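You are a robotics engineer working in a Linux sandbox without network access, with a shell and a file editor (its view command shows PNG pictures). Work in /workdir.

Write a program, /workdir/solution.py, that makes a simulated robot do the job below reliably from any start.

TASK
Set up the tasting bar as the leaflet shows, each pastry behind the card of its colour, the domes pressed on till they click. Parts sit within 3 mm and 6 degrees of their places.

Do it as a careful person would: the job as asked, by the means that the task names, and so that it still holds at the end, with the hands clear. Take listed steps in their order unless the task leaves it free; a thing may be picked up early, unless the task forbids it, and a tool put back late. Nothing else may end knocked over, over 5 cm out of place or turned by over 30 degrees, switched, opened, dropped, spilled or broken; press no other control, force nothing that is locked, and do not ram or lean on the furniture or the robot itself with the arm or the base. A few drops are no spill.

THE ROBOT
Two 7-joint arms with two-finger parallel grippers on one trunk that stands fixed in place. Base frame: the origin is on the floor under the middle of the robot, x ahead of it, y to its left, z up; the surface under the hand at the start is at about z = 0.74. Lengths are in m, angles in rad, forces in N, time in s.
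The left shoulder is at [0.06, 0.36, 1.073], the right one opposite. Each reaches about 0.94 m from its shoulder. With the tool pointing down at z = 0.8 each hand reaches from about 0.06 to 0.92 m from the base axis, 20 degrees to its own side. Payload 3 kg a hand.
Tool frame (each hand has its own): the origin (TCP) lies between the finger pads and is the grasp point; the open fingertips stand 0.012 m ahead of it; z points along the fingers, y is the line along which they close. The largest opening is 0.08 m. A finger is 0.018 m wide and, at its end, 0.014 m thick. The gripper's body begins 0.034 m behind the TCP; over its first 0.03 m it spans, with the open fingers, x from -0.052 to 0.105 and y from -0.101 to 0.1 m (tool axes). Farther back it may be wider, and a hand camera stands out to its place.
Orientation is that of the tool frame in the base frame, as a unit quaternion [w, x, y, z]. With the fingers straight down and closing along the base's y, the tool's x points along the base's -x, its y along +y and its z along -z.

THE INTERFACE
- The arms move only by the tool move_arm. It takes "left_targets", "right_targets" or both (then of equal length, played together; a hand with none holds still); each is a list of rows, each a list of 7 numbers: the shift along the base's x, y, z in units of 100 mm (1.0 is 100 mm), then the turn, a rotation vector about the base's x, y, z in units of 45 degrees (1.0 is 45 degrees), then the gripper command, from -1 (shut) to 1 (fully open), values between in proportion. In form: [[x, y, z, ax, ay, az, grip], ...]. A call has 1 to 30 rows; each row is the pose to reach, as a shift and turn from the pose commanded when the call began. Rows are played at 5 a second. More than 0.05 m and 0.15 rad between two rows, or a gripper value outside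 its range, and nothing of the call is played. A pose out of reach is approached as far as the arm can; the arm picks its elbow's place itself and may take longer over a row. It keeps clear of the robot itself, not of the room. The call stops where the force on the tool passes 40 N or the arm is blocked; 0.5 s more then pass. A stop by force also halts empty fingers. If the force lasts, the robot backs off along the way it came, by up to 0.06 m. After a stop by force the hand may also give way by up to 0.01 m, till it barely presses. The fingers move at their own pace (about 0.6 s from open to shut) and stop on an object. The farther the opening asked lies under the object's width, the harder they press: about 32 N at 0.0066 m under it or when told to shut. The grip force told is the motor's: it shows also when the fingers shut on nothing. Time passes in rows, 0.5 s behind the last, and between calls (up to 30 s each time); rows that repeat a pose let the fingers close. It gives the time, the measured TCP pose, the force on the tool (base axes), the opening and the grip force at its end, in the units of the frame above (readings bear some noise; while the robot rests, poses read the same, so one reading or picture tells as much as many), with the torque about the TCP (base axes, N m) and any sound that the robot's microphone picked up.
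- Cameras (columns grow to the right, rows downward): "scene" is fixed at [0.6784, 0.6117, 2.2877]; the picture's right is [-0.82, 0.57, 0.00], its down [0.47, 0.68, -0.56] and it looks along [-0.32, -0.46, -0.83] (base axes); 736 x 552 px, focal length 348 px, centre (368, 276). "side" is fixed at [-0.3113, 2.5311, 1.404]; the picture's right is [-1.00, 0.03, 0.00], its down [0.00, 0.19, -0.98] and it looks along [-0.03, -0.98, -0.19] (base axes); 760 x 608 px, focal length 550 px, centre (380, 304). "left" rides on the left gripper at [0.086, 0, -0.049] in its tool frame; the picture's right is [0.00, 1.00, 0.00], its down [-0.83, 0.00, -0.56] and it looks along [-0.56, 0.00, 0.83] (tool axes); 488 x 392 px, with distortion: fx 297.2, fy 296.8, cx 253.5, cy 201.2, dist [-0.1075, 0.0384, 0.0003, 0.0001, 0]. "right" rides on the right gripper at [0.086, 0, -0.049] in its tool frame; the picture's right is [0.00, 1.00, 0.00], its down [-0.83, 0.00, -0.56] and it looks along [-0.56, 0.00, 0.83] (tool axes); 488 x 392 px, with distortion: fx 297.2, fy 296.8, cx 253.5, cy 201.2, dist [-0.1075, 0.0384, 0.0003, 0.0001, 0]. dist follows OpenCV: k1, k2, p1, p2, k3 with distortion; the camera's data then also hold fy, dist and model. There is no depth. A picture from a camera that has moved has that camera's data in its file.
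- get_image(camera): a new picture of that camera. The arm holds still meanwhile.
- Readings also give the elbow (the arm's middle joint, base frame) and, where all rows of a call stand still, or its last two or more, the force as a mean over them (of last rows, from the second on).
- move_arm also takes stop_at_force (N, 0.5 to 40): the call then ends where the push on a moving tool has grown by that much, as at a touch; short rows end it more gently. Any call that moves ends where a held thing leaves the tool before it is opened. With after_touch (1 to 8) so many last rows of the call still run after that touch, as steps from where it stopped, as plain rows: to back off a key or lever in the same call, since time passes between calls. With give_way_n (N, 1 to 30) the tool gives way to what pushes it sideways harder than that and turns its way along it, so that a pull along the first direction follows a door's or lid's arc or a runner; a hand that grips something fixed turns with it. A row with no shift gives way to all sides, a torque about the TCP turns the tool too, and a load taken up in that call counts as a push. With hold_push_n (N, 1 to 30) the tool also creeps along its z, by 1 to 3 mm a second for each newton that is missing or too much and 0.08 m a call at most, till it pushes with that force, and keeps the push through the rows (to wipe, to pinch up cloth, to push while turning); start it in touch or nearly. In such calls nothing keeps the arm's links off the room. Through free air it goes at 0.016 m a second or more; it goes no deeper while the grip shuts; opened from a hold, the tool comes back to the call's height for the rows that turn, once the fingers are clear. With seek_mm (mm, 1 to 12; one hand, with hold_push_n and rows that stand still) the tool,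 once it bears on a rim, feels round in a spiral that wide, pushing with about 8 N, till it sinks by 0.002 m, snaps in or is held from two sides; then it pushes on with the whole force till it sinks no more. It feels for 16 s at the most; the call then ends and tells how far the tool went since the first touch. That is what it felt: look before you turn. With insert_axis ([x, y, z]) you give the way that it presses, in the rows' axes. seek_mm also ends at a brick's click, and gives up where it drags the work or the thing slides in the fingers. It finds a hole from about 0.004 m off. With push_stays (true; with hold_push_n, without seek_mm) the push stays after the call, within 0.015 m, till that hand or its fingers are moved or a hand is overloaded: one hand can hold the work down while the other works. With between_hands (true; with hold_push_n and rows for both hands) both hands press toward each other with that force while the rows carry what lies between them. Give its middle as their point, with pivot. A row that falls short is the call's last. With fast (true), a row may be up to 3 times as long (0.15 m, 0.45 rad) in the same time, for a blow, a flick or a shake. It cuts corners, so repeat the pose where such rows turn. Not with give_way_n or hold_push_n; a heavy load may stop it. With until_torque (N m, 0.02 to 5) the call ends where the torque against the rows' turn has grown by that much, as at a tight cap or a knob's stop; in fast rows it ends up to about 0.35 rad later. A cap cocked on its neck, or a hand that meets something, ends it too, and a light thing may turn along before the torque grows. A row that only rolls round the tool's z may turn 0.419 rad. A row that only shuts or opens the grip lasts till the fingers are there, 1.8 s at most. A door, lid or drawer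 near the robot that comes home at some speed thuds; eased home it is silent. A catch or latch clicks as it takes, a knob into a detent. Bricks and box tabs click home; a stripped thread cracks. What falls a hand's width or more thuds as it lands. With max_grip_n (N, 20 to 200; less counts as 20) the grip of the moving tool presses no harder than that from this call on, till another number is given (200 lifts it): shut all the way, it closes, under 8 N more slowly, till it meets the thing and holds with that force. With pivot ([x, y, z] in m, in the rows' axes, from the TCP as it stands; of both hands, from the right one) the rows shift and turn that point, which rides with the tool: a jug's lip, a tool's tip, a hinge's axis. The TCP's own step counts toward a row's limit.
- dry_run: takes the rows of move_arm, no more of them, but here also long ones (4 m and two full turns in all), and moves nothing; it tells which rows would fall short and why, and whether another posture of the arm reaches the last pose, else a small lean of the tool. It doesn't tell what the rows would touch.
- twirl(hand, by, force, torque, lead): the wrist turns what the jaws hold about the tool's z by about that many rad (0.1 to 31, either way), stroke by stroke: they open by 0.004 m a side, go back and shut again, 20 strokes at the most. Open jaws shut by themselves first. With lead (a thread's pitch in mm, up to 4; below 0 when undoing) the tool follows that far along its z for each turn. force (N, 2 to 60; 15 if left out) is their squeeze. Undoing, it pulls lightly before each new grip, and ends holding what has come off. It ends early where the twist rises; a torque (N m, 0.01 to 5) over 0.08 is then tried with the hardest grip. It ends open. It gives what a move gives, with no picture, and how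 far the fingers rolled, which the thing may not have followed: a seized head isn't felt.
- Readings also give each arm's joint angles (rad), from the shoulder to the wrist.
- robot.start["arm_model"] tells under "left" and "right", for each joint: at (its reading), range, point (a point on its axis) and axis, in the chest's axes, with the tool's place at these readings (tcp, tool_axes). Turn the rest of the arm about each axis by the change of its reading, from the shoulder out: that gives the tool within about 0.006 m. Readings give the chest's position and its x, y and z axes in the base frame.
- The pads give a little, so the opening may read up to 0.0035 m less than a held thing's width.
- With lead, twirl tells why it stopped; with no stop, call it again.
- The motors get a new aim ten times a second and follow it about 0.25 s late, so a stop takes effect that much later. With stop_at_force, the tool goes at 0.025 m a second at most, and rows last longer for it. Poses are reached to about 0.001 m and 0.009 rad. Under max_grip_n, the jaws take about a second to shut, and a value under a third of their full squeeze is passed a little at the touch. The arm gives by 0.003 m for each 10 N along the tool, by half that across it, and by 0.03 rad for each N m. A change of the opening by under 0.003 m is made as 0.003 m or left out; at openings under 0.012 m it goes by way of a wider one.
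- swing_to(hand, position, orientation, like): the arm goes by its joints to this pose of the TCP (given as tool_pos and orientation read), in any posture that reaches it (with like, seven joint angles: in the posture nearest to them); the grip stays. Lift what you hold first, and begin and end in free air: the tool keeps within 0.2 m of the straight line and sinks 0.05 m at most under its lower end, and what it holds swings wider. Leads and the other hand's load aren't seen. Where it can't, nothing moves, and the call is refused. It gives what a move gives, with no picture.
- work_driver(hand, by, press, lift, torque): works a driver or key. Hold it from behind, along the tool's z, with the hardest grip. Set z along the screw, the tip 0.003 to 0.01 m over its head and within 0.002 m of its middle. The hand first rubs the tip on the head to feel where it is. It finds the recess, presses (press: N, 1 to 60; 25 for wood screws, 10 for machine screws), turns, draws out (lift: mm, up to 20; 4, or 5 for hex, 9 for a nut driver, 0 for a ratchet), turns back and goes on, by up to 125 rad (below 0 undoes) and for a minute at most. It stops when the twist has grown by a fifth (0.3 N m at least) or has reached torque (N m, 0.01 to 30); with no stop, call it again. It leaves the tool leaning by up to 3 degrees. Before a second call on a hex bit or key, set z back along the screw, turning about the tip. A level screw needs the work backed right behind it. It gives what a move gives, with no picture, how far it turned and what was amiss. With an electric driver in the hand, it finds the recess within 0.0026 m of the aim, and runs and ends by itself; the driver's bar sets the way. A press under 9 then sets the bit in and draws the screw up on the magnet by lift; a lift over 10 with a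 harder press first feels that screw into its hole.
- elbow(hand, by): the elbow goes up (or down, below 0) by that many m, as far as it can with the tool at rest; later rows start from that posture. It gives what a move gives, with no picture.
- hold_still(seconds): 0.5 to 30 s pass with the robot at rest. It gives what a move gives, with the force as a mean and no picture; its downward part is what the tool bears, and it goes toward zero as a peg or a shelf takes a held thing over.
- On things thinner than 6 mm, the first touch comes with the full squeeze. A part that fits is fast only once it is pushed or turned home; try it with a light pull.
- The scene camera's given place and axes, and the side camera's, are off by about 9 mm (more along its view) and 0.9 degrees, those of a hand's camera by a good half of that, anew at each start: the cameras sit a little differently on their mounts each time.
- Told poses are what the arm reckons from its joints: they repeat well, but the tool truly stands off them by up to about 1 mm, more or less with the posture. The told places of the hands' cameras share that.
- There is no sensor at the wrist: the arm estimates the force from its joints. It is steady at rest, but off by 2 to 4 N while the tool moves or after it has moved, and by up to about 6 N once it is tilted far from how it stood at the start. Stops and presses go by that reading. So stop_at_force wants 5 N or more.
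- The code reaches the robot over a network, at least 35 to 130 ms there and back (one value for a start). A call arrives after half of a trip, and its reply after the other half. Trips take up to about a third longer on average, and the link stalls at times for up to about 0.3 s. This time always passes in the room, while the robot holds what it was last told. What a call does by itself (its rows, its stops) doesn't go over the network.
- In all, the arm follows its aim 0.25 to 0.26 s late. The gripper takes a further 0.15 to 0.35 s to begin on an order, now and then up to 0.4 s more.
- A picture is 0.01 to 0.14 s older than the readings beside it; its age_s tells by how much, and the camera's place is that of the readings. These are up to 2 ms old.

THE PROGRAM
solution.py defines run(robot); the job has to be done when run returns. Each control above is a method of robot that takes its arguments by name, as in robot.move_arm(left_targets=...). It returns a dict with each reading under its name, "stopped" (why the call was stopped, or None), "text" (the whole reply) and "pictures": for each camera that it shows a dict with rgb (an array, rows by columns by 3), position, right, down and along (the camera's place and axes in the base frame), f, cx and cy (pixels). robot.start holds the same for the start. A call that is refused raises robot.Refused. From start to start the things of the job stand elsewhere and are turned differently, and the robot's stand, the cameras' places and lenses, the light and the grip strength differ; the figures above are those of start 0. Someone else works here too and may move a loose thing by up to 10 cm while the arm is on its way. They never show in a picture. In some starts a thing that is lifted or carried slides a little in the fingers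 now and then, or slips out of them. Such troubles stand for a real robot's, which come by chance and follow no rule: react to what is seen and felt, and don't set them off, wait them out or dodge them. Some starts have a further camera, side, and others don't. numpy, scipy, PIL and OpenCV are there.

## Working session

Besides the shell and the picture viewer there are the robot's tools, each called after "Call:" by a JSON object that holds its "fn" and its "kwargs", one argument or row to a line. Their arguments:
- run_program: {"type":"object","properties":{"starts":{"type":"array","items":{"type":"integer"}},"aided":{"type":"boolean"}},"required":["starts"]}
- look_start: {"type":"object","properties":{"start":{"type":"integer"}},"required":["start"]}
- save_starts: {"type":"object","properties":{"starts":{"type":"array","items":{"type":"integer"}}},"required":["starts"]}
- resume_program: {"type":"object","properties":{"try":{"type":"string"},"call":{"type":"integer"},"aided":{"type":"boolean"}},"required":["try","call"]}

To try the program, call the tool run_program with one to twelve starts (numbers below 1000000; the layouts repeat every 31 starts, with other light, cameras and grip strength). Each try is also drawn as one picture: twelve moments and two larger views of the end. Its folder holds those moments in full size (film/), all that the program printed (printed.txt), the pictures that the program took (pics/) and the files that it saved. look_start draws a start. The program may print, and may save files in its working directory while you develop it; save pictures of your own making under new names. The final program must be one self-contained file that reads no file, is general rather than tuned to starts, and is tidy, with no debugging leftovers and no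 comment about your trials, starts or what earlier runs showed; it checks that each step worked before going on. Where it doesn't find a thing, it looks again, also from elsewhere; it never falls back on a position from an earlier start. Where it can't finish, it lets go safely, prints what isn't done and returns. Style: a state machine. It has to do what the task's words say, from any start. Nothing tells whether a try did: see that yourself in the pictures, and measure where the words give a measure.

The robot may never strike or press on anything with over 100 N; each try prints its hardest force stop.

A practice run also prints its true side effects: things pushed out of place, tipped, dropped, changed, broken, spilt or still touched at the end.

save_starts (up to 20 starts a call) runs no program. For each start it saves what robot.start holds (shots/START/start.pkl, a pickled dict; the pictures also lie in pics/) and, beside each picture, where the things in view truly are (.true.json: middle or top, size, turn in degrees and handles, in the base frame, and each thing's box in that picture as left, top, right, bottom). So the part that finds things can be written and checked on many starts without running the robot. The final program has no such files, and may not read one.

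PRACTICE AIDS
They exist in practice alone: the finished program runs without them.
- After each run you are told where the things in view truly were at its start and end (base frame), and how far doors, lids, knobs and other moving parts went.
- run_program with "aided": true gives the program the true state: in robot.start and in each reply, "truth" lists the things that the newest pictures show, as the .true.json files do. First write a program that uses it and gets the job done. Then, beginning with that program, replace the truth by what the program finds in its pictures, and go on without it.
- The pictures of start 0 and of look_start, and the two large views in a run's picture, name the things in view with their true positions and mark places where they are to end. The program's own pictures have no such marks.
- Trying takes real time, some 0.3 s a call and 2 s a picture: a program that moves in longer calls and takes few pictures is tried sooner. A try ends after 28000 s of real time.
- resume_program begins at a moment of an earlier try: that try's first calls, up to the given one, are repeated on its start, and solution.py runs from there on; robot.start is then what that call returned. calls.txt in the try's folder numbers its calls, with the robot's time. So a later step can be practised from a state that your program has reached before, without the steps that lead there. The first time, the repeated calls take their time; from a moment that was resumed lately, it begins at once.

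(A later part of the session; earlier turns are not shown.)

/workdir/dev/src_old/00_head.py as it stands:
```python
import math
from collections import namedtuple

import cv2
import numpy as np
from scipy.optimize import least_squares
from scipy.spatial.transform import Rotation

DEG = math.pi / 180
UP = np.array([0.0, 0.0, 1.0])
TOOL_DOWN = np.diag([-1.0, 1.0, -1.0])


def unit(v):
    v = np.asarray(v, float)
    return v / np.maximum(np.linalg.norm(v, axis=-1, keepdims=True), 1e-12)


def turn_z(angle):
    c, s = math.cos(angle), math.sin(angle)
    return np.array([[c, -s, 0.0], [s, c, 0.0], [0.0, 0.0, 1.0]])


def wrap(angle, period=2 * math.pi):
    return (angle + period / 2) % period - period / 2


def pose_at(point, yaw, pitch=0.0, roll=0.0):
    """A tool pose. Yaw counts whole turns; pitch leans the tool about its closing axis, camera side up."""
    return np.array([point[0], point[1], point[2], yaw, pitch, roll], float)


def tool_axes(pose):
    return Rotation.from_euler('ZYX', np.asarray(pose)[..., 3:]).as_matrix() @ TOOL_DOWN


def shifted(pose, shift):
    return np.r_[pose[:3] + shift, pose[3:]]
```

```bash
cd /workdir && cat dev/src/00_head.py dev/src/02_parts.py dev/src/05_arm.py dev/src/10_view.py
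```

```text
"""Sets up the tasting bar: cups, pastries, domes, cards, toothpick pot, rods and sign, in the leaflet's order.

The hand cameras are calibrated on the finger pads and the board. Parts are spotted by colour and measured by
fitting their outlines; a planner picks the hand, the grip and a clear path; a state machine does and checks each step.
"""
import copy
import itertools
import math
from collections import namedtuple
from enum import Enum, auto

import cv2
import numpy as np
from scipy.optimize import least_squares
from scipy.spatial.transform import Rotation

DEG = math.pi / 180
UP = np.array([0.0, 0.0, 1.0])
TOOL_DOWN = np.diag([-1.0, 1.0, -1.0])


# ---------------------------------------------------------------- geometry (metres, radians)

def unit(v):
    v = np.asarray(v, float)
    return v / np.maximum(np.linalg.norm(v, axis=-1, keepdims=True), 1e-12)


def wrap(angle, period=2 * math.pi):
    return (angle + period / 2) % period - period / 2


def turn(rotation_vector):
    return cv2.Rodrigues(np.array(rotation_vector, float))[0]


def corners(x, y, z):
    return np.array(list(itertools.product(x, y, z)), float)


class Frame:
    """A place and three axes. Calling it takes points from its own axes to those it is given in."""

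    def __init__(self, origin, axes=np.eye(3)):
        self.origin, self.axes = np.array(origin, float), axes

    def __call__(self, points):
        return np.asarray(points, float) @ self.axes.T + self.origin

    def __matmul__(self, other):
        return Frame(self(other.origin), self.axes @ other.axes)

    def local(self, points):
        return (np.asarray(points, float) - self.origin) @ self.axes

    def inverse(self):
        return Frame(-self.origin @ self.axes, self.axes.T)

    def moved(self, change):
        """This frame after a shift and a turn (six numbers) in its own axes."""
        return self @ Frame(change[:3], turn(change[3:]))

    @property
    def yaw(self):
        return math.atan2(self.axes[1, 0], self.axes[0, 0])

    @property
    def tilt(self):
        return math.acos(np.clip(self.axes[2, 2], -1, 1))


def upright(place, yaw=0.0):
    return Frame(place, turn(yaw * UP))


def apart(a, b):
    """The distance of two places as seen from above."""
    return math.hypot(a[0] - b[0], a[1] - b[1])


def pose_at(point, yaw, pitch=0.0, roll=0.0):
    """A tool pose. Yaw counts whole turns; pitch leans the tool about its closing axis, camera side up."""
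    return np.array([point[0], point[1], point[2], yaw, pitch, roll], float)


def tool_axes(poses):
    return Rotation.from_euler('ZYX', np.asarray(poses)[..., 3:]).as_matrix() @ TOOL_DOWN


def tool_frame(pose):
    return Frame(pose[:3], tool_axes(pose))


def tool_pose(frame, near_yaw):
    yaw, pitch, roll = Rotation.from_matrix(frame.axes @ TOOL_DOWN).as_euler('ZYX')
    return pose_at(frame.origin, near_yaw + wrap(yaw - near_yaw), pitch, roll)


def raised(poses, by):
    return poses + np.array([0, 0, by, 0, 0, 0])


# ---------------------------------------------------------------- the table and the board

TABLE_Z = 0.74
WORK_X, WORK_Y = (0.22, 1.02), (-0.74, 0.78)

# The board's x runs from left to right as its front shows it, its y from the front to the back.
BOARD_HALF, BOARD_TOP = (0.2, 0.0725), 0.03
WELL_X, WELL_Y = (-0.145, -0.067, 0.011, 0.089), -0.0005
SLOT_Y = -0.0525
POT_WELL_X = 0.165
HOLE_X, HOLE_Y = (-0.1, 0.1), 0.0545
FLAVOURS = ('green', 'yellow', 'purple', 'brown')       # from left to right, as the leaflet shows them


class Solid(namedtuple('Solid', 'frame half radius low high')):
    """An upright box with rounded corners in its frame; without half widths it is a cylinder."""

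    def distance(self, points):
        p = self.frame.local(points)
        x, y = np.abs(p[..., 0]) - self.half[0], np.abs(p[..., 1]) - self.half[1]
        side = np.hypot(np.maximum(x, 0), np.maximum(y, 0)) + np.minimum(np.maximum(x, y), 0) - self.radius
        end = np.maximum(self.low - p[..., 2], p[..., 2] - self.high)
        return np.hypot(np.maximum(side, 0), np.maximum(end, 0)) + np.minimum(np.maximum(side, end), 0)

    def hull(self):
        """Corner points that span it."""
        angle = np.arange(12) * math.pi / 6
        ring = self.radius * np.c_[np.cos(angle), np.sin(angle), 0 * angle]
        box = corners({-self.half[0], self.half[0]}, {-self.half[1], self.half[1]}, (self.low, self.high))
        return self.frame((box[:, None] + ring).reshape(-1, 3))


# ---------------------------------------------------------------- the arms

ROWS_A_SECOND, MOST_ROWS = 5, 30
FULL_OPENING = 0.08


class Link:
    """The connection to the robot; keeps the newest readings."""

    def __init__(self, robot):
        self.robot, self.readings = robot, robot.start

    def call(self, control, **arguments):
        reply = getattr(self.robot, control)(**arguments)
        if 'left_tool_pos' in reply:
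            self.readings = reply
        return reply


class Arm:
    """One arm with its gripper and its hand camera."""

    def __init__(self, link, name):
        self.link, self.name = link, name
        self.side = 1.0 if name == 'left' else -1.0
        start = link.robot.start
        model = start['arm_model'][name]
        self.shoulder = np.array(start['chest position']) + model['point'][0]
        self.yaw_range = model['range'][6]
        self.yaw, self.asked_opening, self.camera = 0.0, FULL_OPENING, None
        self.park = pose_at((0.42, 0.48 * self.side, 1.12), 0.0, 15 * DEG)

    def read(self, what):
        return np.array(self.link.readings[f'{self.name}_{what}'], float)

    @property
    def tool(self):
        return Frame(self.read('tool_pos'), Rotation.from_quat(np.roll(self.read('orientation'), -1)).as_matrix())

    @property
    def pose(self):
        return tool_pose(self.tool, self.yaw)

    @property
    def opening(self):
        return float(self.read('grip_width'))

    def rows(self, shifts, turns):
        grip = float(np.clip(2 * self.asked_opening / FULL_OPENING - 1, -1, 1))
        return {f'{self.name}_targets': [[*row, grip] for row in np.c_[shifts * 10, turns / (45 * DEG)].tolist()]}

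    def rows_to(self, poses):
        tool = self.tool
        return self.rows(poses[:, :3] - tool.origin, Rotation.from_matrix(tool_axes(poses) @ tool.axes.T).as_rotvec())

    def play(self, poses, **options):
        """Plays these poses, one a row. Returns why the arm stopped early, or None."""
        for part in np.array_split(np.array(poses), math.ceil(len(poses) / MOST_ROWS)):
            stopped = self.link.call('move_arm', **self.rows_to(part), **options)['stopped']
            self.yaw = min(part[:, 3], key=lambda yaw: abs(wrap(yaw - self.pose[3])))
            if stopped:
                return stopped
        return None

    def move(self, *waypoints, speed=0.18, **options):
        """Goes through the waypoints in straight lines and comes to rest."""
        poses = spaced([self.pose, *waypoints], speed / ROWS_A_SECOND, 0.125)
        return self.play(poses + [poses[-1]], **options)

    def lower(self, goal, force, step=0.002):
        """Goes straight down onto the goal's line and along it, unless the push grows by that force first."""
        height = self.pose[2] - goal[2]
        heights = np.linspace(height, 0, max(1, math.ceil(height / step)) + 1)[1:]
        return self.play([raised(goal, z) for z in heights], stop_at_force=force)

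    def nudge(self, shift, **options):
        """Shifts the commanded pose, also while the tool presses on something."""
        shifts = np.outer([0.5, 1, 1], shift)
        return self.link.call('move_arm', **self.rows(shifts, 0 * shifts), **options)

    def set_opening(self, opening, **options):
        self.asked_opening = opening
        self.nudge(np.zeros(3), **options)

    def can_follow(self, waypoints):
        """Asks the robot whether the arm can go through these waypoints from where it is."""
        poses = [a + (b - a) * t for a, b in itertools.pairwise([self.pose, *waypoints])
                 for t in np.linspace(0, 1, math.ceil(abs(b[3] - a[3]) / (100 * DEG) + 1e-9) + 1)[1:]]
        try:
            return 'fall short' not in self.link.call('dry_run', **self.rows_to(np.array(poses)))['text']
        except self.link.robot.Refused:
            return False

    def look(self):
        picture = self.link.call('get_image', camera=self.name)['pictures'][self.name]
        self.camera = self.camera or Camera(picture, self.tool)
        return View(picture, self.camera, self.opening)


def spaced(waypoints, shift_step, turn_step):
    """Poses along the waypoints, at most one step apart, with a soft start and stop on each leg."""
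    poses = []
    for a, b in itertools.pairwise(waypoints):
        steps = max(np.linalg.norm(b[:3] - a[:3]) / shift_step, np.linalg.norm(b[3:] - a[3:]) / turn_step)
        weights = np.ones(1) if steps < 0.5 else np.r_[0.5, np.ones(math.ceil(steps - 1 + 1e-9)), 0.5]
        if steps > 0.01 or not poses:
            poses += [a + (b - a) * t for t in np.cumsum(weights) / weights.sum()]
    return poses


# ---------------------------------------------------------------- pictures

class Camera:
    """What is known about a hand camera: its told seat in the tool, the correction to it, its colour cast."""

    def __init__(self, picture, tool):
        self.seat = tool.inverse() @ told_frame(picture)
        self.correction = np.zeros(6)
        self.table_tint = None


def told_frame(picture):
    u, _, vt = np.linalg.svd(np.array([picture['right'], picture['down'], picture['along']], float).T)
    return Frame(picture['position'], u @ vt)


class View:
    """One picture of a hand camera, with its colours scaled so that the table top is (1, 1, 1)."""

    def __init__(self, picture, camera, opening):
        self.camera, self.opening = camera, opening
        self.told = told_frame(picture)
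        self.tool = self.told @ camera.seat.inverse()
        self.focal = np.array([picture['f'], picture.get('fy', picture['f'])])
        self.centre = np.array([picture['cx'], picture['cy']])
        self.dist = np.array(picture.get('dist', np.zeros(5)), float)
        self.clear = np.ones(picture['rgb'].shape[:2], np.uint8)
        self.update()
        rgb = cv2.GaussianBlur(picture['rgb'].astype(np.float32), (0, 0), 0.6) + 4.0
        self.colour = rgb / self.table_colour(rgb)
        log = np.log(cv2.GaussianBlur(self.colour, (0, 0), 0.7))
        self.light, self.red, self.yellow = log.mean(axis=2), log[..., 0] - log[..., 1], log[..., 1] - log[..., 2]

    def correct(self, correction):
        self.frame = self.told.moved(correction)
        self.place = self.frame.origin

    def update(self):
        """Applies the camera's correction and leaves out the fingers."""
        self.correct(self.camera.correction)
        self.clear[:] = 1
        for side in (1, -1):
            for piece in finger_pieces(side, self.opening):
                self.hide(self.tool(piece))

    def table_colour(self, rgb):
        x, y = np.meshgrid(np.arange(*WORK_X, 0.005), np.arange(*WORK_Y, 0.005))
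        pixels = self.project(np.stack([x, y, 0 * x + TABLE_Z], -1))
        seen = np.log(sample(rgb, np.vstack([pixels[self.sees(pixels)], self.centre])))
        tints = -np.diff(seen, axis=1)
        tint = np.median(tints, axis=0) if self.camera.table_tint is None else self.camera.table_tint
        level = np.median(seen[:, 1])
        for radius in ((0.15, 0.08, 0.05) if self.camera.table_tint is None else (0.04,)):
            near = np.linalg.norm(tints - tint, axis=1) < radius
            if near.sum() > 0.1 * len(near):
                tint, level = np.median(tints[near], axis=0), np.median(seen[near, 1])
        if self.camera.table_tint is None:
            self.camera.table_tint = tint
        return np.exp(level + np.array([tint[0], 0, -tint[1]])).astype(np.float32)

    def hide(self, points, margin=3):
        """Leaves out what lies behind the convex body with these corner points."""
        hull = cv2.convexHull(np.clip(self.project(points), -2000, 2000).round().astype(np.int32))
        cv2.fillConvexPoly(self.clear, hull, 0)
        cv2.polylines(self.clear, [hull], True, 0, 2 * margin + 1)

    def without(self, solids):
        """A copy that also leaves out these solids."""
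        view = copy.copy(self)
        view.clear = self.clear.copy()
        for solid in solids:
            points = solid.hull()
            points = points[self.frame.local(points)[:, 2] > 0.005]
            if len(points) > 2:
                view.hide(points, 1)
        return view

    def project(self, points):
        """Pixels of points; those behind the camera or far off its axis land outside the picture."""
        q = self.frame.local(points)
        depth = np.maximum(q[..., 2], 1e-4)
        x, y = np.clip(q[..., 0] / depth, -9, 9), np.clip(q[..., 1] / depth, -9, 9)
        r2 = np.minimum(x * x + y * y, 2.5)
        k1, k2, p1, p2, k3 = self.dist
        gain = 1 + r2 * (k1 + r2 * (k2 + r2 * k3))
        xy = np.stack([x * gain + 2 * p1 * x * y + p2 * (r2 + 2 * x * x),
                       y * gain + p1 * (r2 + 2 * y * y) + 2 * p2 * x * y], -1)
        return xy * self.focal + self.centre

    def rays(self, pixels):
        k = np.array([[self.focal[0], 0, self.centre[0]], [0, self.focal[1], self.centre[1]], [0, 0, 1]])
        n = cv2.undistortPointsIter(np.asarray(pixels, float).reshape(-1, 1, 2), k, self.dist, None, None,
                                    (cv2.TERM_CRITERIA_COUNT, 15, 0)).reshape(-1, 2)
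        return unit(np.c_[n, np.ones(len(n))] @ self.frame.axes.T)

    def on_level(self, pixels, z):
        d = self.rays(pixels)
        return self.place + d * ((z - self.place[2]) / np.minimum(d[:, 2], -1e-3))[:, None]

    def inside(self, pixels, margin=2.0):
        rows, columns = self.clear.shape
        return np.all((pixels > margin) & (pixels < np.array([columns, rows]) - 1 - margin), axis=-1)

    def sees(self, pixels, margin=2.0):
        """Which pixels lie in the picture and clear of the fingers and of what they hold."""
        return self.inside(pixels, margin) & (sample(self.clear, pixels) > 0)


def sample(image, pixels):
    """The image's values at any array of pixels."""
    flat = np.asarray(pixels, np.float32).reshape(-1, 2)
    padded = np.pad(flat, ((0, 256 - len(flat) % 256), (0, 0))).reshape(-1, 256, 2)
    out = cv2.remap(image, padded, None, cv2.INTER_LINEAR, borderMode=cv2.BORDER_REPLICATE)
    return out.reshape((-1,) + image.shape[2:])[:len(flat)].reshape(pixels.shape[:-1] + image.shape[2:])


def finger_pieces(side, opening):
    """A finger as two convex pieces, in the tool frame."""
    inner = opening / 2
    tip = corners((-0.009, 0.0095), (inner, inner + 0.0145), (-0.007, 0.0095))
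    shank = np.vstack([corners((-0.009, 0.0105), (inner + 0.007, inner + 0.016), (-0.007,)),
                       corners((-0.011, 0.011), (inner + 0.010, inner + 0.028), (-0.030,))])
    return [piece * [1, side, 1] for piece in (tip, shank)]
```

```bash
cd /workdir && cat dev/src/15_edges.py dev/src/20_board.py dev/src/22_leaflet.py
```

```text
# ---------------------------------------------------------------- fitting outlines to pictures
# An outline is an array with a row per edge point: place, outward normal, tangent, and the mix of
# (red, green, blue) that rises outward across the edge.

LIGHTER = np.array([1, 1, 1]) / 3


def edge_line(a, b, normal, count, mix):
    a, b = np.array(a, float), np.array(b, float)
    places = a + (b - a) * np.linspace(0, 1, count)[:, None]
    return np.hstack([places, np.tile(np.r_[normal, unit(b - a), mix], (count, 1))])


def edge_ring(centre, radius, count, mix):
    angle = np.arange(count) * 2 * math.pi / count
    out = np.c_[np.cos(angle), np.sin(angle), 0 * angle]
    return np.hstack([np.array(centre) + radius * out, out, np.cross(UP, out), np.tile(mix, (count, 1))])


def revolved(profile, count=32):
    """The corner points of a round body, from (radius, height) pairs."""
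    return np.vstack([edge_ring((0, 0, z), radius, count, LIGHTER)[:, :3] for radius, z in profile])


def silhouette(points, eye, count, mix):
    """The outline of the convex body with these corner points, as seen from the eye."""
    look = unit(points.mean(axis=0) - eye)
    right = unit(np.cross(look, (0.3, 0.1, 1.0)))
    flat = (points - eye) @ np.c_[right, np.cross(look, right)] / ((points - eye) @ look)[:, None]
    order = cv2.convexHull((flat * 1000).astype(np.float32), returnPoints=False).ravel()
    order = np.r_[order, order[0]]
    run = np.r_[0, np.cumsum(np.linalg.norm(np.diff(flat[order], axis=0), axis=1))]
    at = np.interp((np.arange(count) + 0.5) / count * run[-1], run, np.arange(len(run)))
    a, b = points[order[at.astype(int)]], points[order[at.astype(int) + 1]]
    places = a + (b - a) * (at % 1)[:, None]
    normals = unit(np.cross(b - a, places - eye))
    normals *= np.sign(np.sum(normals * (places - points.mean(axis=0)), axis=1))[:, None]
    return np.hstack([places, normals, unit(np.cross(places - eye, normals)), np.tile(mix, (count, 1))])


def facing(outline, eye):
    """How far each edge's normal points toward the eye, from -1 to 1."""
    return np.sum(unit(eye - outline[:, :3]) * outline[:, 3:6], axis=1)


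class Match:
    """The edges of a picture that lie within `reach` pixels of an outline."""

    def __init__(self, view, outline, frame, reach, colour=None):
        pixels = view.project(frame(outline[:, :3]))
        along = unit(view.project(frame(outline[:, :3] + outline[:, 6:9] * 1e-4)) - pixels)
        across = np.c_[-along[:, 1], along[:, 0]]
        outward = view.project(frame(outline[:, :3] + outline[:, 3:6] * 1e-4)) - pixels
        across *= np.where(np.sum(outward * across, axis=1) < 0, -1, 1)[:, None]
        offsets = np.arange(-reach - 1, reach + 1.01, 0.5)
        scan = pixels[:, None] + offsets[:, None] * across[:, None]
        image = view.colour if colour is None else colour
        profile = sum(sample(image, scan + k * along[:, None]) for k in (-1, 0, 1)) / 3
        level = np.sum(profile * outline[:, None, 9:], axis=2) / (0.15 + profile.mean(axis=(1, 2)))[:, None]
        slope = level[:, 2:] - level[:, :-2]
        peak, row = 1 + np.argmax(slope[:, 1:-1], axis=1), np.arange(len(outline))
        before, top, after = slope[row, peak - 1], slope[row, peak], slope[row, peak + 1]
        fine = np.clip(0.5 * (before - after) / np.minimum(before - 2 * top + after, -1e-9), -1, 1)
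        found = pixels + (offsets[peak + 1] + 0.5 * fine)[:, None] * across
        visible = view.sees if colour is None else view.inside
        seen = visible(pixels) & visible(found)
        good = seen & (top > 0.03) & (top >= before) & (top >= after)
        self.view, self.seen = view, int(seen.sum())
        self.points, self.found, self.across = outline[good, :3], found[good], across[good]

    def misses(self, frame):
        return np.sum((self.view.project(frame(self.points)) - self.found) * self.across, axis=1)


def solve(misses, start, slack, reach):
    """Robust least squares over the unknowns that have some slack; the slack also ties them to zero."""
    free, scale = np.flatnonzero(slack), max(0.6, reach / 4)

    def filled(x):
        full = np.zeros(len(slack))
        full[free] = x * slack[free]
        return full

    def residuals(x):
        e = misses(filled(x))
        return np.r_[np.sign(e) * scale * np.sqrt(np.log1p((e / scale) ** 2)), x]

    return filled(least_squares(residuals, start[free] / slack[free], ftol=1e-4, x_scale=1.0, max_nfev=25).x)


Fit = namedtuple('Fit', 'frame share count')


def fit_body(views, shape, frame, slack, reaches=(8, 4, 2), about=None, start=np.zeros(6)):
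    """Fits a body's outline to the views; the slack is given in the axes `about` (by default its own).

    Returns its frame, the share of its visible outline that fits, and the count of these edge points.
    """
    about = about or frame
    held, change, slack = about.inverse() @ frame, np.array(start, float), np.array(slack, float)
    for reach in reaches:
        frame = about.moved(change) @ held
        matches = [Match(view, shape(frame.local(view.place)), frame, reach) for view in views]

        def misses(trial):
            trial_frame = about.moved(trial) @ held
            return np.concatenate([match.misses(trial_frame) for match in matches])

        change = solve(misses, change, slack, reach)
    count = int(np.sum(np.abs(misses(change)) < 1.2))
    return Fit(about.moved(change) @ held, count / max(1, sum(match.seen for match in matches)), count)


# ---------------------------------------------------------------- spotting things by their colour
# A patch is a rounded rectangle at some height that a colour test fills, with a rim round it that it leaves empty.

Patch = namedtuple('Patch', 'test height half radius rim')


def level_map(views, test, grid, z):
    """On the level z: 1 where the views pass the test, -1 where they fail it, 0 where none sees the place."""
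    points = np.dstack([*grid, np.full(grid[0].shape, z)])
    total, weights = np.zeros(grid[0].shape), np.zeros(grid[0].shape)
    for view in views:
        distance2 = np.sum((points - view.place) ** 2, axis=2)
        near = distance2 < 0.7 ** 2
        pixels = view.project(points[near])
        weight = view.sees(pixels) / distance2[near] ** 2
        total[near] += weight * (2 * sample(test(view).astype(np.float32), pixels) - 1)
        weights[near] += weight
    return (total / np.maximum(weights, 1e-9)).astype(np.float32)


def spot(views, patches, level, window, step, yaw_step, least, most):
    """Scores and coarse frames of up to `most` bodies that stand on the level, best first; window is (centre, half width)."""
    spans = [WORK_X, WORK_Y] if window is None else [(c - window[1], c + window[1]) for c in window[0][:2]]
    grid = np.meshgrid(*[np.arange(*span, step) for span in spans], indexing='ij')
    maps = [level_map(views, patch.test, grid, level + patch.height) for patch in patches]
    yaws = np.arange(0, math.pi, yaw_step) if yaw_step else [0.0]
    best, best_yaw = np.full(grid[0].shape, -1.0), np.zeros(grid[0].shape)
    for yaw in yaws:
        scores = []
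        for patch, evidence in zip(patches, maps):
            n = int((math.hypot(*patch.half) + patch.radius + patch.rim) / step) + 1
            gx, gy = np.meshgrid(*[np.arange(-n, n + 1) * step] * 2, indexing='ij')
            c, s = math.cos(yaw), math.sin(yaw)
            beyond = np.hypot(np.maximum(np.abs(c * gx + s * gy) - patch.half[0], 0),
                              np.maximum(np.abs(c * gy - s * gx) - patch.half[1], 0)) - patch.radius
            core, rim = beyond <= 0, (beyond > 0) & (beyond < patch.rim)
            kernel = (core / core.sum() - rim / rim.sum()) / 2
            scores.append(cv2.filter2D(evidence, -1, kernel, borderType=cv2.BORDER_CONSTANT))
        score = (np.min(scores, axis=0) * 3 + np.mean(scores, axis=0)) / 4
        best_yaw[score > best] = yaw
        best = np.maximum(best, score)
    found = []
    spacing = max(0.03, max(patch.half[0] for patch in patches))
    while len(found) < most and best.max() > least:
        at = np.unravel_index(np.argmax(best), best.shape)
        found.append((best[at], upright((grid[0][at], grid[1][at], level), best_yaw[at])))
        best[np.hypot(grid[0] - grid[0][at], grid[1] - grid[1][at]) < spacing] = -1
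    return found


# ---------------------------------------------------------------- the board and the cameras' calibration

OFF_BOARD = np.array([-1.0, 0.0, 1.0])
PAD_FRONT, PAD_THICK, PAD_TIP, PAD_ROOT = 0.009, 0.009, 0.0088, -0.0062


def board_rim(eye):
    """The top edges of the board that stand against the table."""
    (x, y), z = BOARD_HALF, BOARD_TOP
    rim = np.vstack([edge_line((-x + 0.005, s * y, z), (x - 0.005, s * y, z), (0, s, 0), 50, OFF_BOARD) for s in (1, -1)]
                    + [edge_line((s * x, -y + 0.005, z), (s * x, y - 0.005, z), (s, 0, 0), 30, OFF_BOARD) for s in (1, -1)])
    return rim[facing(rim, eye) < -0.01]


def board_outline(eye):
    z = BOARD_TOP - 0.0008
    cuts = [edge_ring((POT_WELL_X, WELL_Y, z), 0.0178, 24, LIGHTER)]
    cuts += [edge_ring((x, HOLE_Y, z), 0.005, 12, LIGHTER) for x in HOLE_X]
    for x in WELL_X:
        cuts.append(edge_ring((x, WELL_Y, z), 0.027, 24, LIGHTER))
        for s in (1, -1):
            y = SLOT_Y + s * 0.002
            cuts.append(edge_line((x - 0.022, y, z), (x + 0.022, y, z), (0, s, 0), 8, LIGHTER))
            cuts.append(edge_line((x + s * 0.0255, SLOT_Y - 0.0005, z), (x + s * 0.0255, SLOT_Y + 0.0005, z),
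                                  (s, 0, 0), 3, LIGHTER))
    cuts = np.vstack(cuts)
    return np.vstack([board_rim(eye), cuts[np.abs(facing(cuts, eye)) < unit(eye - cuts[:, :3])[:, 2]]])


def pad_outline(opening):
    """The edges of the two black finger pads, in the tool frame."""
    lines = []
    for s in (1, -1):
        inner, outer = s * opening / 2, s * (opening / 2 + PAD_THICK)
        lines += [
            edge_line((PAD_FRONT, outer, PAD_ROOT + 0.002), (PAD_FRONT, outer, PAD_TIP - 0.002), (0, s, 0), 12, LIGHTER),
            edge_line((PAD_FRONT, inner + s * 0.001, PAD_TIP), (PAD_FRONT, outer - s * 0.002, PAD_TIP), (0, 0, 1), 10, LIGHTER),
            edge_line((-PAD_FRONT, inner + s * 0.001, PAD_ROOT), (-PAD_FRONT, inner + s * 0.005, PAD_ROOT), (0, 0, -1), 8, LIGHTER),
            edge_line((-PAD_FRONT, inner, PAD_ROOT + 0.001), (-PAD_FRONT, inner, PAD_ROOT + 0.004), (0, -s, 0), 6, LIGHTER)]
    return np.vstack(lines)


def find_pads(views):
    """The shift of the camera that puts the pads where a coarse search finds them in the views' mean."""
    view = views[0]
    light = cv2.GaussianBlur(np.log(np.mean([v.colour.mean(axis=2) for v in views], axis=0)), (0, 0), 1.5)
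    outline = pad_outline(view.opening)
    step = np.arange(-0.018, 0.0181, 0.0015)
    shifts = corners(step, step, 1.5 * step)
    view.correct(np.zeros(6))
    sides = [view.tool(outline[:, :3] + s * 0.0018 * outline[:, 3:6]) for s in (1, -1)]
    outer, inner = [sample(light, view.project(p - (shifts @ view.told.axes.T)[:, None])) for p in sides]
    return shifts[np.argmax(np.clip(outer - inner, -0.5, 0.8).mean(axis=1))]


def is_board(view):
    return (view.red > 0.16) & (view.yellow > 0.03) & (view.red + view.yellow > 0.3)


def spot_board(views):
    """A coarse frame of the board, its front told from its back by the dark slots; None if it isn't seen."""
    found = spot(views, [Patch(is_board, BOARD_TOP, BOARD_HALF, 0, 0.02)], TABLE_Z, None, 0.004, 2 * DEG, 0.3, 1)
    if not found:
        return None
    board = fit_body(views, board_rim, found[0][1], (0.02, 0.02, 0, 0, 0, 0.1), (10, 5)).frame
    slots = corners(np.add.outer(WELL_X, np.linspace(-0.02, 0.02, 9)).ravel(), [SLOT_Y], [BOARD_TOP])
    across = np.linspace(-0.008, 0.008, 17)[:, None, None] * np.array([0, 1, 0])

    def slot_depth(trial):
        depth = 0.0
        for view in views:
            pixels = view.project(trial(slots + across))
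            light = sample(view.light, pixels)
            depth += np.sum((np.median(light, axis=0) - light.min(axis=0))[view.sees(pixels).all(axis=0)])
        return depth

    return max((upright(board.origin, board.yaw + half_turn) for half_turn in (0, math.pi)), key=slot_depth)


def calibrate(views, coarse):
    """Corrects one camera's seat from its finger pads and the board. Returns the fit of the board."""
    camera, first = views[0].camera, views[0]
    mean = np.mean([view.colour for view in views], axis=0)
    unknowns = np.r_[camera.correction, np.zeros(6)]
    slack = np.array([0.02, 0.02, 0.02, 0.03, 0.03, 0.03, 0.05, 0.05, 0.02, 0, 0, 0.1])
    for reach in (10, 5, 3, 2):
        board, shape = coarse.moved(unknowns[6:]), board_rim if reach > 3 else board_outline
        pads = Match(first, pad_outline(first.opening), first.tool, max(3, reach * 0.6), mean)
        matches = [Match(view, shape(board.local(view.place)), board, reach) for view in views]

        def misses(trial):
            for view in views:
                view.correct(trial[:6])
            trial_board = coarse.moved(trial[6:])
            return np.concatenate([match.misses(trial_board) for match in matches] + [pads.misses(first.tool)] * 3)

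        unknowns = solve(misses, unknowns, slack, reach)
        count = int(np.sum(np.abs(misses(unknowns)) < 1.0))
        camera.correction = unknowns[:6]
        for view in views:
            view.update()
    return Fit(coarse.moved(unknowns[6:]), count / (sum(match.seen for match in matches) + 3 * pads.seen), count)


# ---------------------------------------------------------------- the leaflet on its stand

LEAFLET_HALF, LEAFLET_LENGTH, LEAFLET_LEAN = 0.21, 0.303, 30 * DEG
OFF_WHITE = np.array([0.3, -0.3, -1.0])


def is_paper(view):
    return (view.red < -0.035) & (view.red > -0.17) & (view.yellow < -0.02) & (view.yellow > -0.2) & (view.light > -0.25)


def on_leaflet(across, up):
    """Points of the sheet in its own frame: x to the right as it is read, y to the back."""
    return corners(across, up, [0]) @ turn((math.pi / 2 - LEAFLET_LEAN, 0, 0)).T + 0.004 * UP


def leaflet_outline(eye):
    a, b, c, d = on_leaflet((-LEAFLET_HALF, LEAFLET_HALF), (0, 0.2))
    return np.vstack([edge_line(a, c, unit(a - b), 60, OFF_WHITE), edge_line(a, b, (-1, 0, 0), 30, OFF_WHITE),
                      edge_line(c, d, (1, 0, 0), 30, OFF_WHITE)])


def find_leaflet(views):
    """The frame of the middle of the leaflet's lower edge, or None if no leaflet faces the robot."""
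    across, up = np.linspace(-0.2, 0.2, 9), np.linspace(0.006, 0.12, 4)
    inner = on_leaflet(across, up)
    outer = np.vstack([on_leaflet(across, [-0.012]), on_leaflet((-0.222, 0.222), up)])
    xs, ys = np.arange(0.7, 1.2, 0.008), np.arange(-0.8, 0.8, 0.008)
    grid = np.meshgrid(xs, ys, indexing='ij')
    maps = {z: level_map(views, is_paper, grid, TABLE_Z + z) for z in np.unique(np.r_[inner[:, 2], outer[:, 2]])}

    def evidence(points, yaw):
        return np.mean([np.roll(maps[z], (-round(x / 0.008), -round(y / 0.008)), (0, 1))
                        for (x, y), z in zip((points @ turn(yaw * UP).T)[:, :2], points[:, 2])], axis=0)

    yaws = np.arange(-114, -65, 3) * DEG
    scores = np.array([evidence(inner, yaw) - evidence(outer, yaw) for yaw in yaws])
    k, i, j = np.unravel_index(np.argmax(scores), scores.shape)
    if scores[k, i, j] < 0.5:
        return None
    coarse = upright((xs[i], ys[j], TABLE_Z), yaws[k])
    return fit_body(views, leaflet_outline, coarse, (0.02, 0.02, 0, 0, 0, 0.1), (12, 6, 3)).frame
```

```bash
cd /workdir && cat dev/src/25_looks.py dev/src/30_scene.py
```

```text
# ---------------------------------------------------------------- the loose parts
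# Tints are (log red/green, log green/blue, log lightness) against the table top.

PASTRY_TINTS = {'green': (-0.35, 0.35, -0.29), 'yellow': (0.05, 0.51, 0.0),
                'purple': (0.18, -0.58, -0.24), 'brown': (0.18, 0.07, -0.68)}
GLAZE_TINT = (0.22, 0.34, -0.27)
OFF_TEAL = np.array([1.0, -0.6, -0.4])
OFF_CARD = {'green': (1, -0.8, 0), 'yellow': (-0.3, -0.3, 1), 'purple': (0, 1, -0.8), 'brown': LIGHTER}
FLAVOUR_TESTS = {
    'green': lambda view: (view.red < -0.17) & (view.yellow > 0.15),
    'yellow': lambda view: (view.yellow > 0.42) & (np.abs(view.red - 0.04) < 0.12),
    'purple': lambda view: (view.yellow < -0.22) & (view.red > 0.0),
    'brown': lambda view: (view.red > 0.08) & (np.abs(view.yellow - 0.06) < 0.1) & (view.light < -0.45)}


def tint_colour(tint):
    log = np.array([tint[0], 0.0, -tint[1]])
    return np.exp(log - log.mean() + tint[2])


def is_white(view):
    return (view.red < -0.035) & (view.yellow < -0.03) & (view.red > -0.2) & (view.light > -0.6)


def is_teal(view):
    return (view.red < -0.25) & (view.yellow < 0.08)


def is_black(view):
    return (view.light < -1.0) & (view.red < 0.1)


def is_brass(view):
    return (view.yellow > 0.25) & (view.red > -0.08) & (view.red < 0.15) & (view.light < -0.15)


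def is_glaze(view):
    return (view.red > 0.13) & (view.yellow > 0.2) & (view.yellow < 0.5)


def is_dark_spot(view):
    return (view.light < cv2.blur(view.light, (31, 31)) - 0.15) & (view.red > 0.0) & (np.abs(view.yellow - 0.12) < 0.18)


def is_wood(view):
    return (view.red > -0.05) & (view.yellow > -0.06) & (view.light > -1.0)


# A grip: the tool's yaw to the part (None: any), the part's width there, the opening to come with, the height of
# the fingertips over the part's underside, the grasp point's shift along the tool's x, and a cost.
Grip = namedtuple('Grip', 'yaw width opening tips shift cost', defaults=(0.0, 0.0))


class Part:
    """A loose part of the bar. Its frame stands in the middle of its underside."""
    name = ''
    half, radius, height = (0.0, 0.0), 0.0, 0.0
    stands_at = 0.0         # its underside over the table where it is laid out
    seated_at = 0.0         # its underside over the table in its place on the board
    sunk = 0.0              # how deep it sits in that place
    yaw_step = 0.0          # of the search; 0 for round parts
    grips = ()
    grip_force = 200.0
    flip_cost = 0.0         # of setting it down with its back to the front

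    def __init__(self, flavour=None):
        self.flavour = flavour
        self.frame = None   # None while it isn't known where it is
        self.seat = None    # its frame on the board, once it is there

    def __str__(self):
        return f'{self.flavour} {self.name}' if self.flavour else self.name

    def solids(self, frame):
        return [Solid(frame, self.half, self.radius, 0.0, self.height)]

    def patches(self):
        raise NotImplementedError

    def outline(self, eye):
        raise NotImplementedError

    def held_outline(self, eye):
        return self.outline(eye)

    def sunk_outline(self, eye):
        """What shows of the outline where the part sits in a well, a slot or a holder."""
        outline = self.outline(eye)
        return outline[outline[:, 2] > self.sunk]


class Cup(Part):
    name, radius, height, seated_at, sunk = 'cup', 0.026, 0.02, 0.022, 0.008
    grips, grip_force = [Grip(None, 0.051, 0.068, 0.011)], 20.0
    BODY = revolved([(0.0238, 0), (0.0258, 0.003), (0.0258, 0.02)])

    def patches(self):
        return [Patch(is_white, 0.02, (0, 0), 0.026, 0.01)]

    def outline(self, eye):
        if unit(eye)[2] > 0.93:
            return np.vstack([edge_ring((0, 0, 0.0197), 0.026, 48, OFF_WHITE), edge_ring((0, 0, 0.0197), 0.0233, 48, -OFF_WHITE)])
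        return silhouette(self.BODY, eye, 80, OFF_WHITE)


class Pastry(Part):
    name, radius, height, stands_at, seated_at, sunk = 'pastry', 0.0195, 0.0244, 0.004, 0.027, 0.015
    grips, grip_force = [Grip(None, 0.034, 0.056, 0.011), Grip(None, 0.034, 0.046, 0.011, cost=1.0)], 20.0
    BODY = revolved([(0.0165, 0), (0.0191, 0.0042), (0.0191, 0.0202), (0.0143, 0.0244)])

    def patches(self):
        dough = FLAVOUR_TESTS[self.flavour]
        return [Patch(is_glaze, 0.024, (0, 0), 0.008, 0.008),
                Patch(lambda view: dough(view) | is_glaze(view), 0.022, (0, 0), 0.019, 0.008),
                Patch(lambda view: ~dough(view), 0.024, (0, 0), 0.009, 0.008)]

    def outline(self, eye, squeeze=1.0):
        dough = tint_colour(PASTRY_TINTS[self.flavour])
        glaze = edge_ring((0, 0, self.height), 0.009, 50, unit(dough - tint_colour(GLAZE_TINT)))
        glaze[:, 1] *= squeeze
        return np.vstack([glaze, silhouette(self.BODY * [1, squeeze, 1], eye, 50, unit(dough.mean() - dough))])

    def held_outline(self, eye):
        return self.outline(eye, 0.87)


class Dome(Part):
    name, radius, height, seated_at, sunk = 'dome', 0.0295, 0.04, 0.038, 0.005
    grips = [Grip(None, 0.0145, 0.04, 0.029)]
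    KNOB = revolved([(0.0074, 0.03), (0.0074, 0.039), (0.0065, 0.04)])

    def solids(self, frame):
        return [Solid(frame, self.half, self.radius, 0.0, 0.025), Solid(frame, self.half, 0.0075, 0.025, self.height)]

    def patches(self):
        return [Patch(is_teal, 0.035, (0, 0), 0.008, 0.008)]

    def outline(self, eye):
        knob = silhouette(self.KNOB, eye, 60, OFF_TEAL)
        return knob[(knob[:, 2] > 0.0301) | (knob[:, 3:5] @ unit(eye[:2]) < 0.3 * np.linalg.norm(knob[:, 3:5], axis=1))]


class Card(Part):
    name, half, height, stands_at, seated_at, sunk = 'card', (0.025, 0.0015), 0.036, 0.01, 0.018, 0.012
    yaw_step, grip_force, flip_cost = 10 * DEG, 20.0, 20.0
    grips = [Grip(0.0, 0.0025, 0.022, 0.019), Grip(90 * DEG, 0.05, 0.064, 0.016, cost=3.0)]
    SHEET = corners((-0.025, 0.025), (-0.0015, 0.0015), (0, 0.036))

    def patches(self):
        test = is_dark_spot if self.flavour == 'brown' else FLAVOUR_TESTS[self.flavour]
        return [Patch(test, 0.032, (0.023, 0), 0.003, 0.012)]

    def outline(self, eye):
        return silhouette(self.SHEET, eye, 100, np.array(OFF_CARD[self.flavour]))


class Pot(Part):
    name, radius, height, seated_at, sunk = 'toothpick pot', 0.017, 0.066, 0.016, 0.014
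    grips = [Grip(None, 0.033, 0.056, 0.031)]
    BODY = revolved([(0.0153, 0), (0.0168, 0.002), (0.0168, 0.046)])

    def patches(self):
        return [Patch(is_brass, z, (0, 0), 0.016, 0.01) for z in (0.018, 0.034)]

    def outline(self, eye):
        return silhouette(self.BODY, eye, 80, np.array([0.0, -1.0, 1.0]))


class Rod(Part):
    name, radius, height, stands_at, seated_at, sunk = 'rod', 0.008, 0.131, 0.008, 0.014, 0.016
    grips = [Grip(None, 0.015, 0.04, 0.1)]
    SHAFT = revolved([(0.0077, 0.017), (0.0077, 0.1185)])

    def solids(self, frame):
        return [Solid(frame, self.half, 0.004, 0.0, self.height), Solid(frame, self.half, self.radius, 0.017, 0.119)]

    def patches(self):
        return [Patch(is_black, z, (0, 0), 0.007, 0.008) for z in (0.03, 0.065, 0.1)]

    def outline(self, eye):
        return silhouette(self.SHAFT, eye, 120, LIGHTER)


class Sign(Part):
    name, half, height, seated_at, sunk, yaw_step = 'sign', (0.12, 0.009), 0.045, 0.133, 0.012, 4 * DEG
    grips = [Grip(0.0, 0.018, 0.046, 0.02)]
    BLOCK = corners((-0.12, 0.12), (-0.009, 0.009), (0, 0.045))

    def patches(self):
        return [Patch(is_teal, 0.04, (0.12, 0.009), 0, 0.015)]

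    def outline(self, eye):
        return silhouette(self.BLOCK, eye, 240, OFF_TEAL)

    def sunk_outline(self, eye):
        return self.outline(eye)


# ---------------------------------------------------------------- where everything is

Holder = namedtuple('Holder', 'kind margin half_width height')
HOLDERS = (Holder(Pastry, 0.045, 0.036, 0.009), Holder(Card, 0.045, 0.016, 0.023), Holder(Rod, 0.022, 0.018, 0.025))


class Scene:
    """What is known about the things on the table."""

    def __init__(self):
        self.board = self.leaflet = None
        self.holders = {}
        self.parts = ([Sign(), Pot()] + [Cup() for _ in WELL_X] + [Pastry(flavour) for flavour in FLAVOURS]
                      + [Dome() for _ in WELL_X] + [Rod() for _ in HOLE_X] + [Card(flavour) for flavour in FLAVOURS])

    def move_board(self, frame):
        self.board = frame
        for part in self.parts:
            if part.seat:
                part.frame = frame @ part.seat

    def furniture(self):
        """The board, the leaflet with its stand, and the tray, rack and stand that the parts are laid out in."""
        solids = list(self.holders.values())
        if self.board:
            solids.append(Solid(self.board, BOARD_HALF, 0.0, 0.0, BOARD_TOP))
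        if self.leaflet:
            sheet = self.leaflet.moved((0, 0, 0.004, -LEAFLET_LEAN, 0, 0)).moved((0, 0.05, 0, 0, 0, 0))
            solids.append(Solid(sheet, (LEAFLET_HALF, 0.05), 0.002, 0.0, LEAFLET_LENGTH))
        return solids

    def solids(self, but=None):
        return self.furniture() + [solid for part in self.parts if part.frame and part is not but
                                   for solid in part.solids(part.frame)]

    def note_holders(self):
        """Infers each holder from the parts that stand in it."""
        for holder in HOLDERS:
            places = [part.frame.origin for part in self.parts if isinstance(part, holder.kind) and part.frame
                      and not part.seat and abs(part.frame.origin[2] - TABLE_Z - part.stands_at) < 0.002]
            old = self.holders.get(holder)
            if len(places) > 1 and (old is None or old.distance(np.array(places)).max() > 0):
                a, b = max(itertools.combinations(places, 2), key=lambda pair: apart(*pair))
                frame = upright((*(a + b)[:2] / 2, TABLE_Z), math.atan2(b[1] - a[1], b[0] - a[0]))
                self.holders[holder] = Solid(frame, (apart(a, b) / 2 + holder.margin, holder.half_width), 0.0, 0.0, holder.height)

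    def clear_of(self, view, part, frame):
        """The view without what is hidden by other parts that stand between the camera and this frame."""
        distance = np.linalg.norm(frame((0, 0, part.height)) - view.place)
        return view.without([solid for other in self.parts if other is not part and other.frame and not isinstance(other, Dome)
                             and np.linalg.norm(other.frame((0, 0, other.height)) - view.place) < distance - 0.01
                             for solid in other.solids(other.frame)])

    def measure(self, part, views, frame, reaches=(8, 4, 2)):
        """Fits a standing part near this frame to the nearest views that show it."""
        top = frame((0, 0, 0.6 * part.height))
        near = sorted((view for view in views if view.inside(view.project(top))), key=lambda view: np.linalg.norm(view.place - top))
        near = [self.clear_of(view, part, frame) for view in near[:4]]
        if not near:
            return Fit(frame, 0.0, 0)
        shape = part.sunk_outline if frame.origin[2] > TABLE_Z + 0.006 else part.outline
        return fit_body(near, shape, frame, (0.01, 0.01, 0, 0, 0, part.yaw_step), reaches)

    def is_free(self, part, frame):
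        """Whether this place lies clear of the other known parts, the board and the leaflet."""
        middle = frame((0, 0, part.height / 2))
        others = [solid for other in self.parts if other is not part and other.frame for solid in other.solids(other.frame)]
        if self.board and frame.origin[2] < TABLE_Z + 0.012:
            others.append(Solid(self.board, BOARD_HALF, 0.0, 0.0, 1.0))
        if self.leaflet:
            others.append(Solid(self.leaflet.moved((0, 0.2, 0, 0, 0, 0)), (LEAFLET_HALF, 0.2), 0.0, 0.0, 1.0))
        return all(solid.distance(middle) > 0.6 * part.radius + 0.002 for solid in others)

    def candidates(self, part, views, level, window=None):
        """Where such parts may stand on this level: (merit, frame), best first."""
        found = []
        for score, frame in spot(views, part.patches(), level, window, 0.002, part.yaw_step, 0.15, 8):
            if self.is_free(part, frame):
                fit = self.measure(part, views, frame)
                if fit.count > 12:
                    found.append((fit.share * math.sqrt(score) * on_table(views, frame), facing_robot(fit.frame)))
        return sorted(found, key=lambda entry: -entry[0])

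    def find_missing(self, views):
        """Looks for every part whose place isn't known, where such parts are laid out."""
        for _, group in itertools.groupby([part for part in self.parts if not part.frame], key=str):
            group = list(group)
            found = self.candidates(group[0], views, TABLE_Z + group[0].stands_at)
            for part, (merit, frame) in zip(group, found):
                if merit > LEAST_MERIT:
                    part.frame = frame
        self.note_holders()


LEAST_MERIT = 0.3


def facing_robot(frame):
    """The frame, or the one turned half round, so that its front (-y) looks toward the robot."""
    return frame if frame.axes[0, 1] >= 0 else frame.moved((0, 0, 0, 0, 0, math.pi))


def on_table(views, frame):
    """From 0 to 1: how surely this place is seen from several sides with wood, not the floor, round it."""
    ring = frame(edge_ring((0, 0, 0), 0.06, 24, LIGHTER)[:, :3])
    votes = [sample(is_wood(view).astype(np.float32), pixels)[view.sees(pixels)]
             for view in views for pixels in [view.project(ring)]]
    sides = sum(len(vote) > 12 for vote in votes)
    return min(1.0, np.concatenate(votes).mean() / 0.65) * (1.0 if sides > 1 else 0.8) if sides else 0.0
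```

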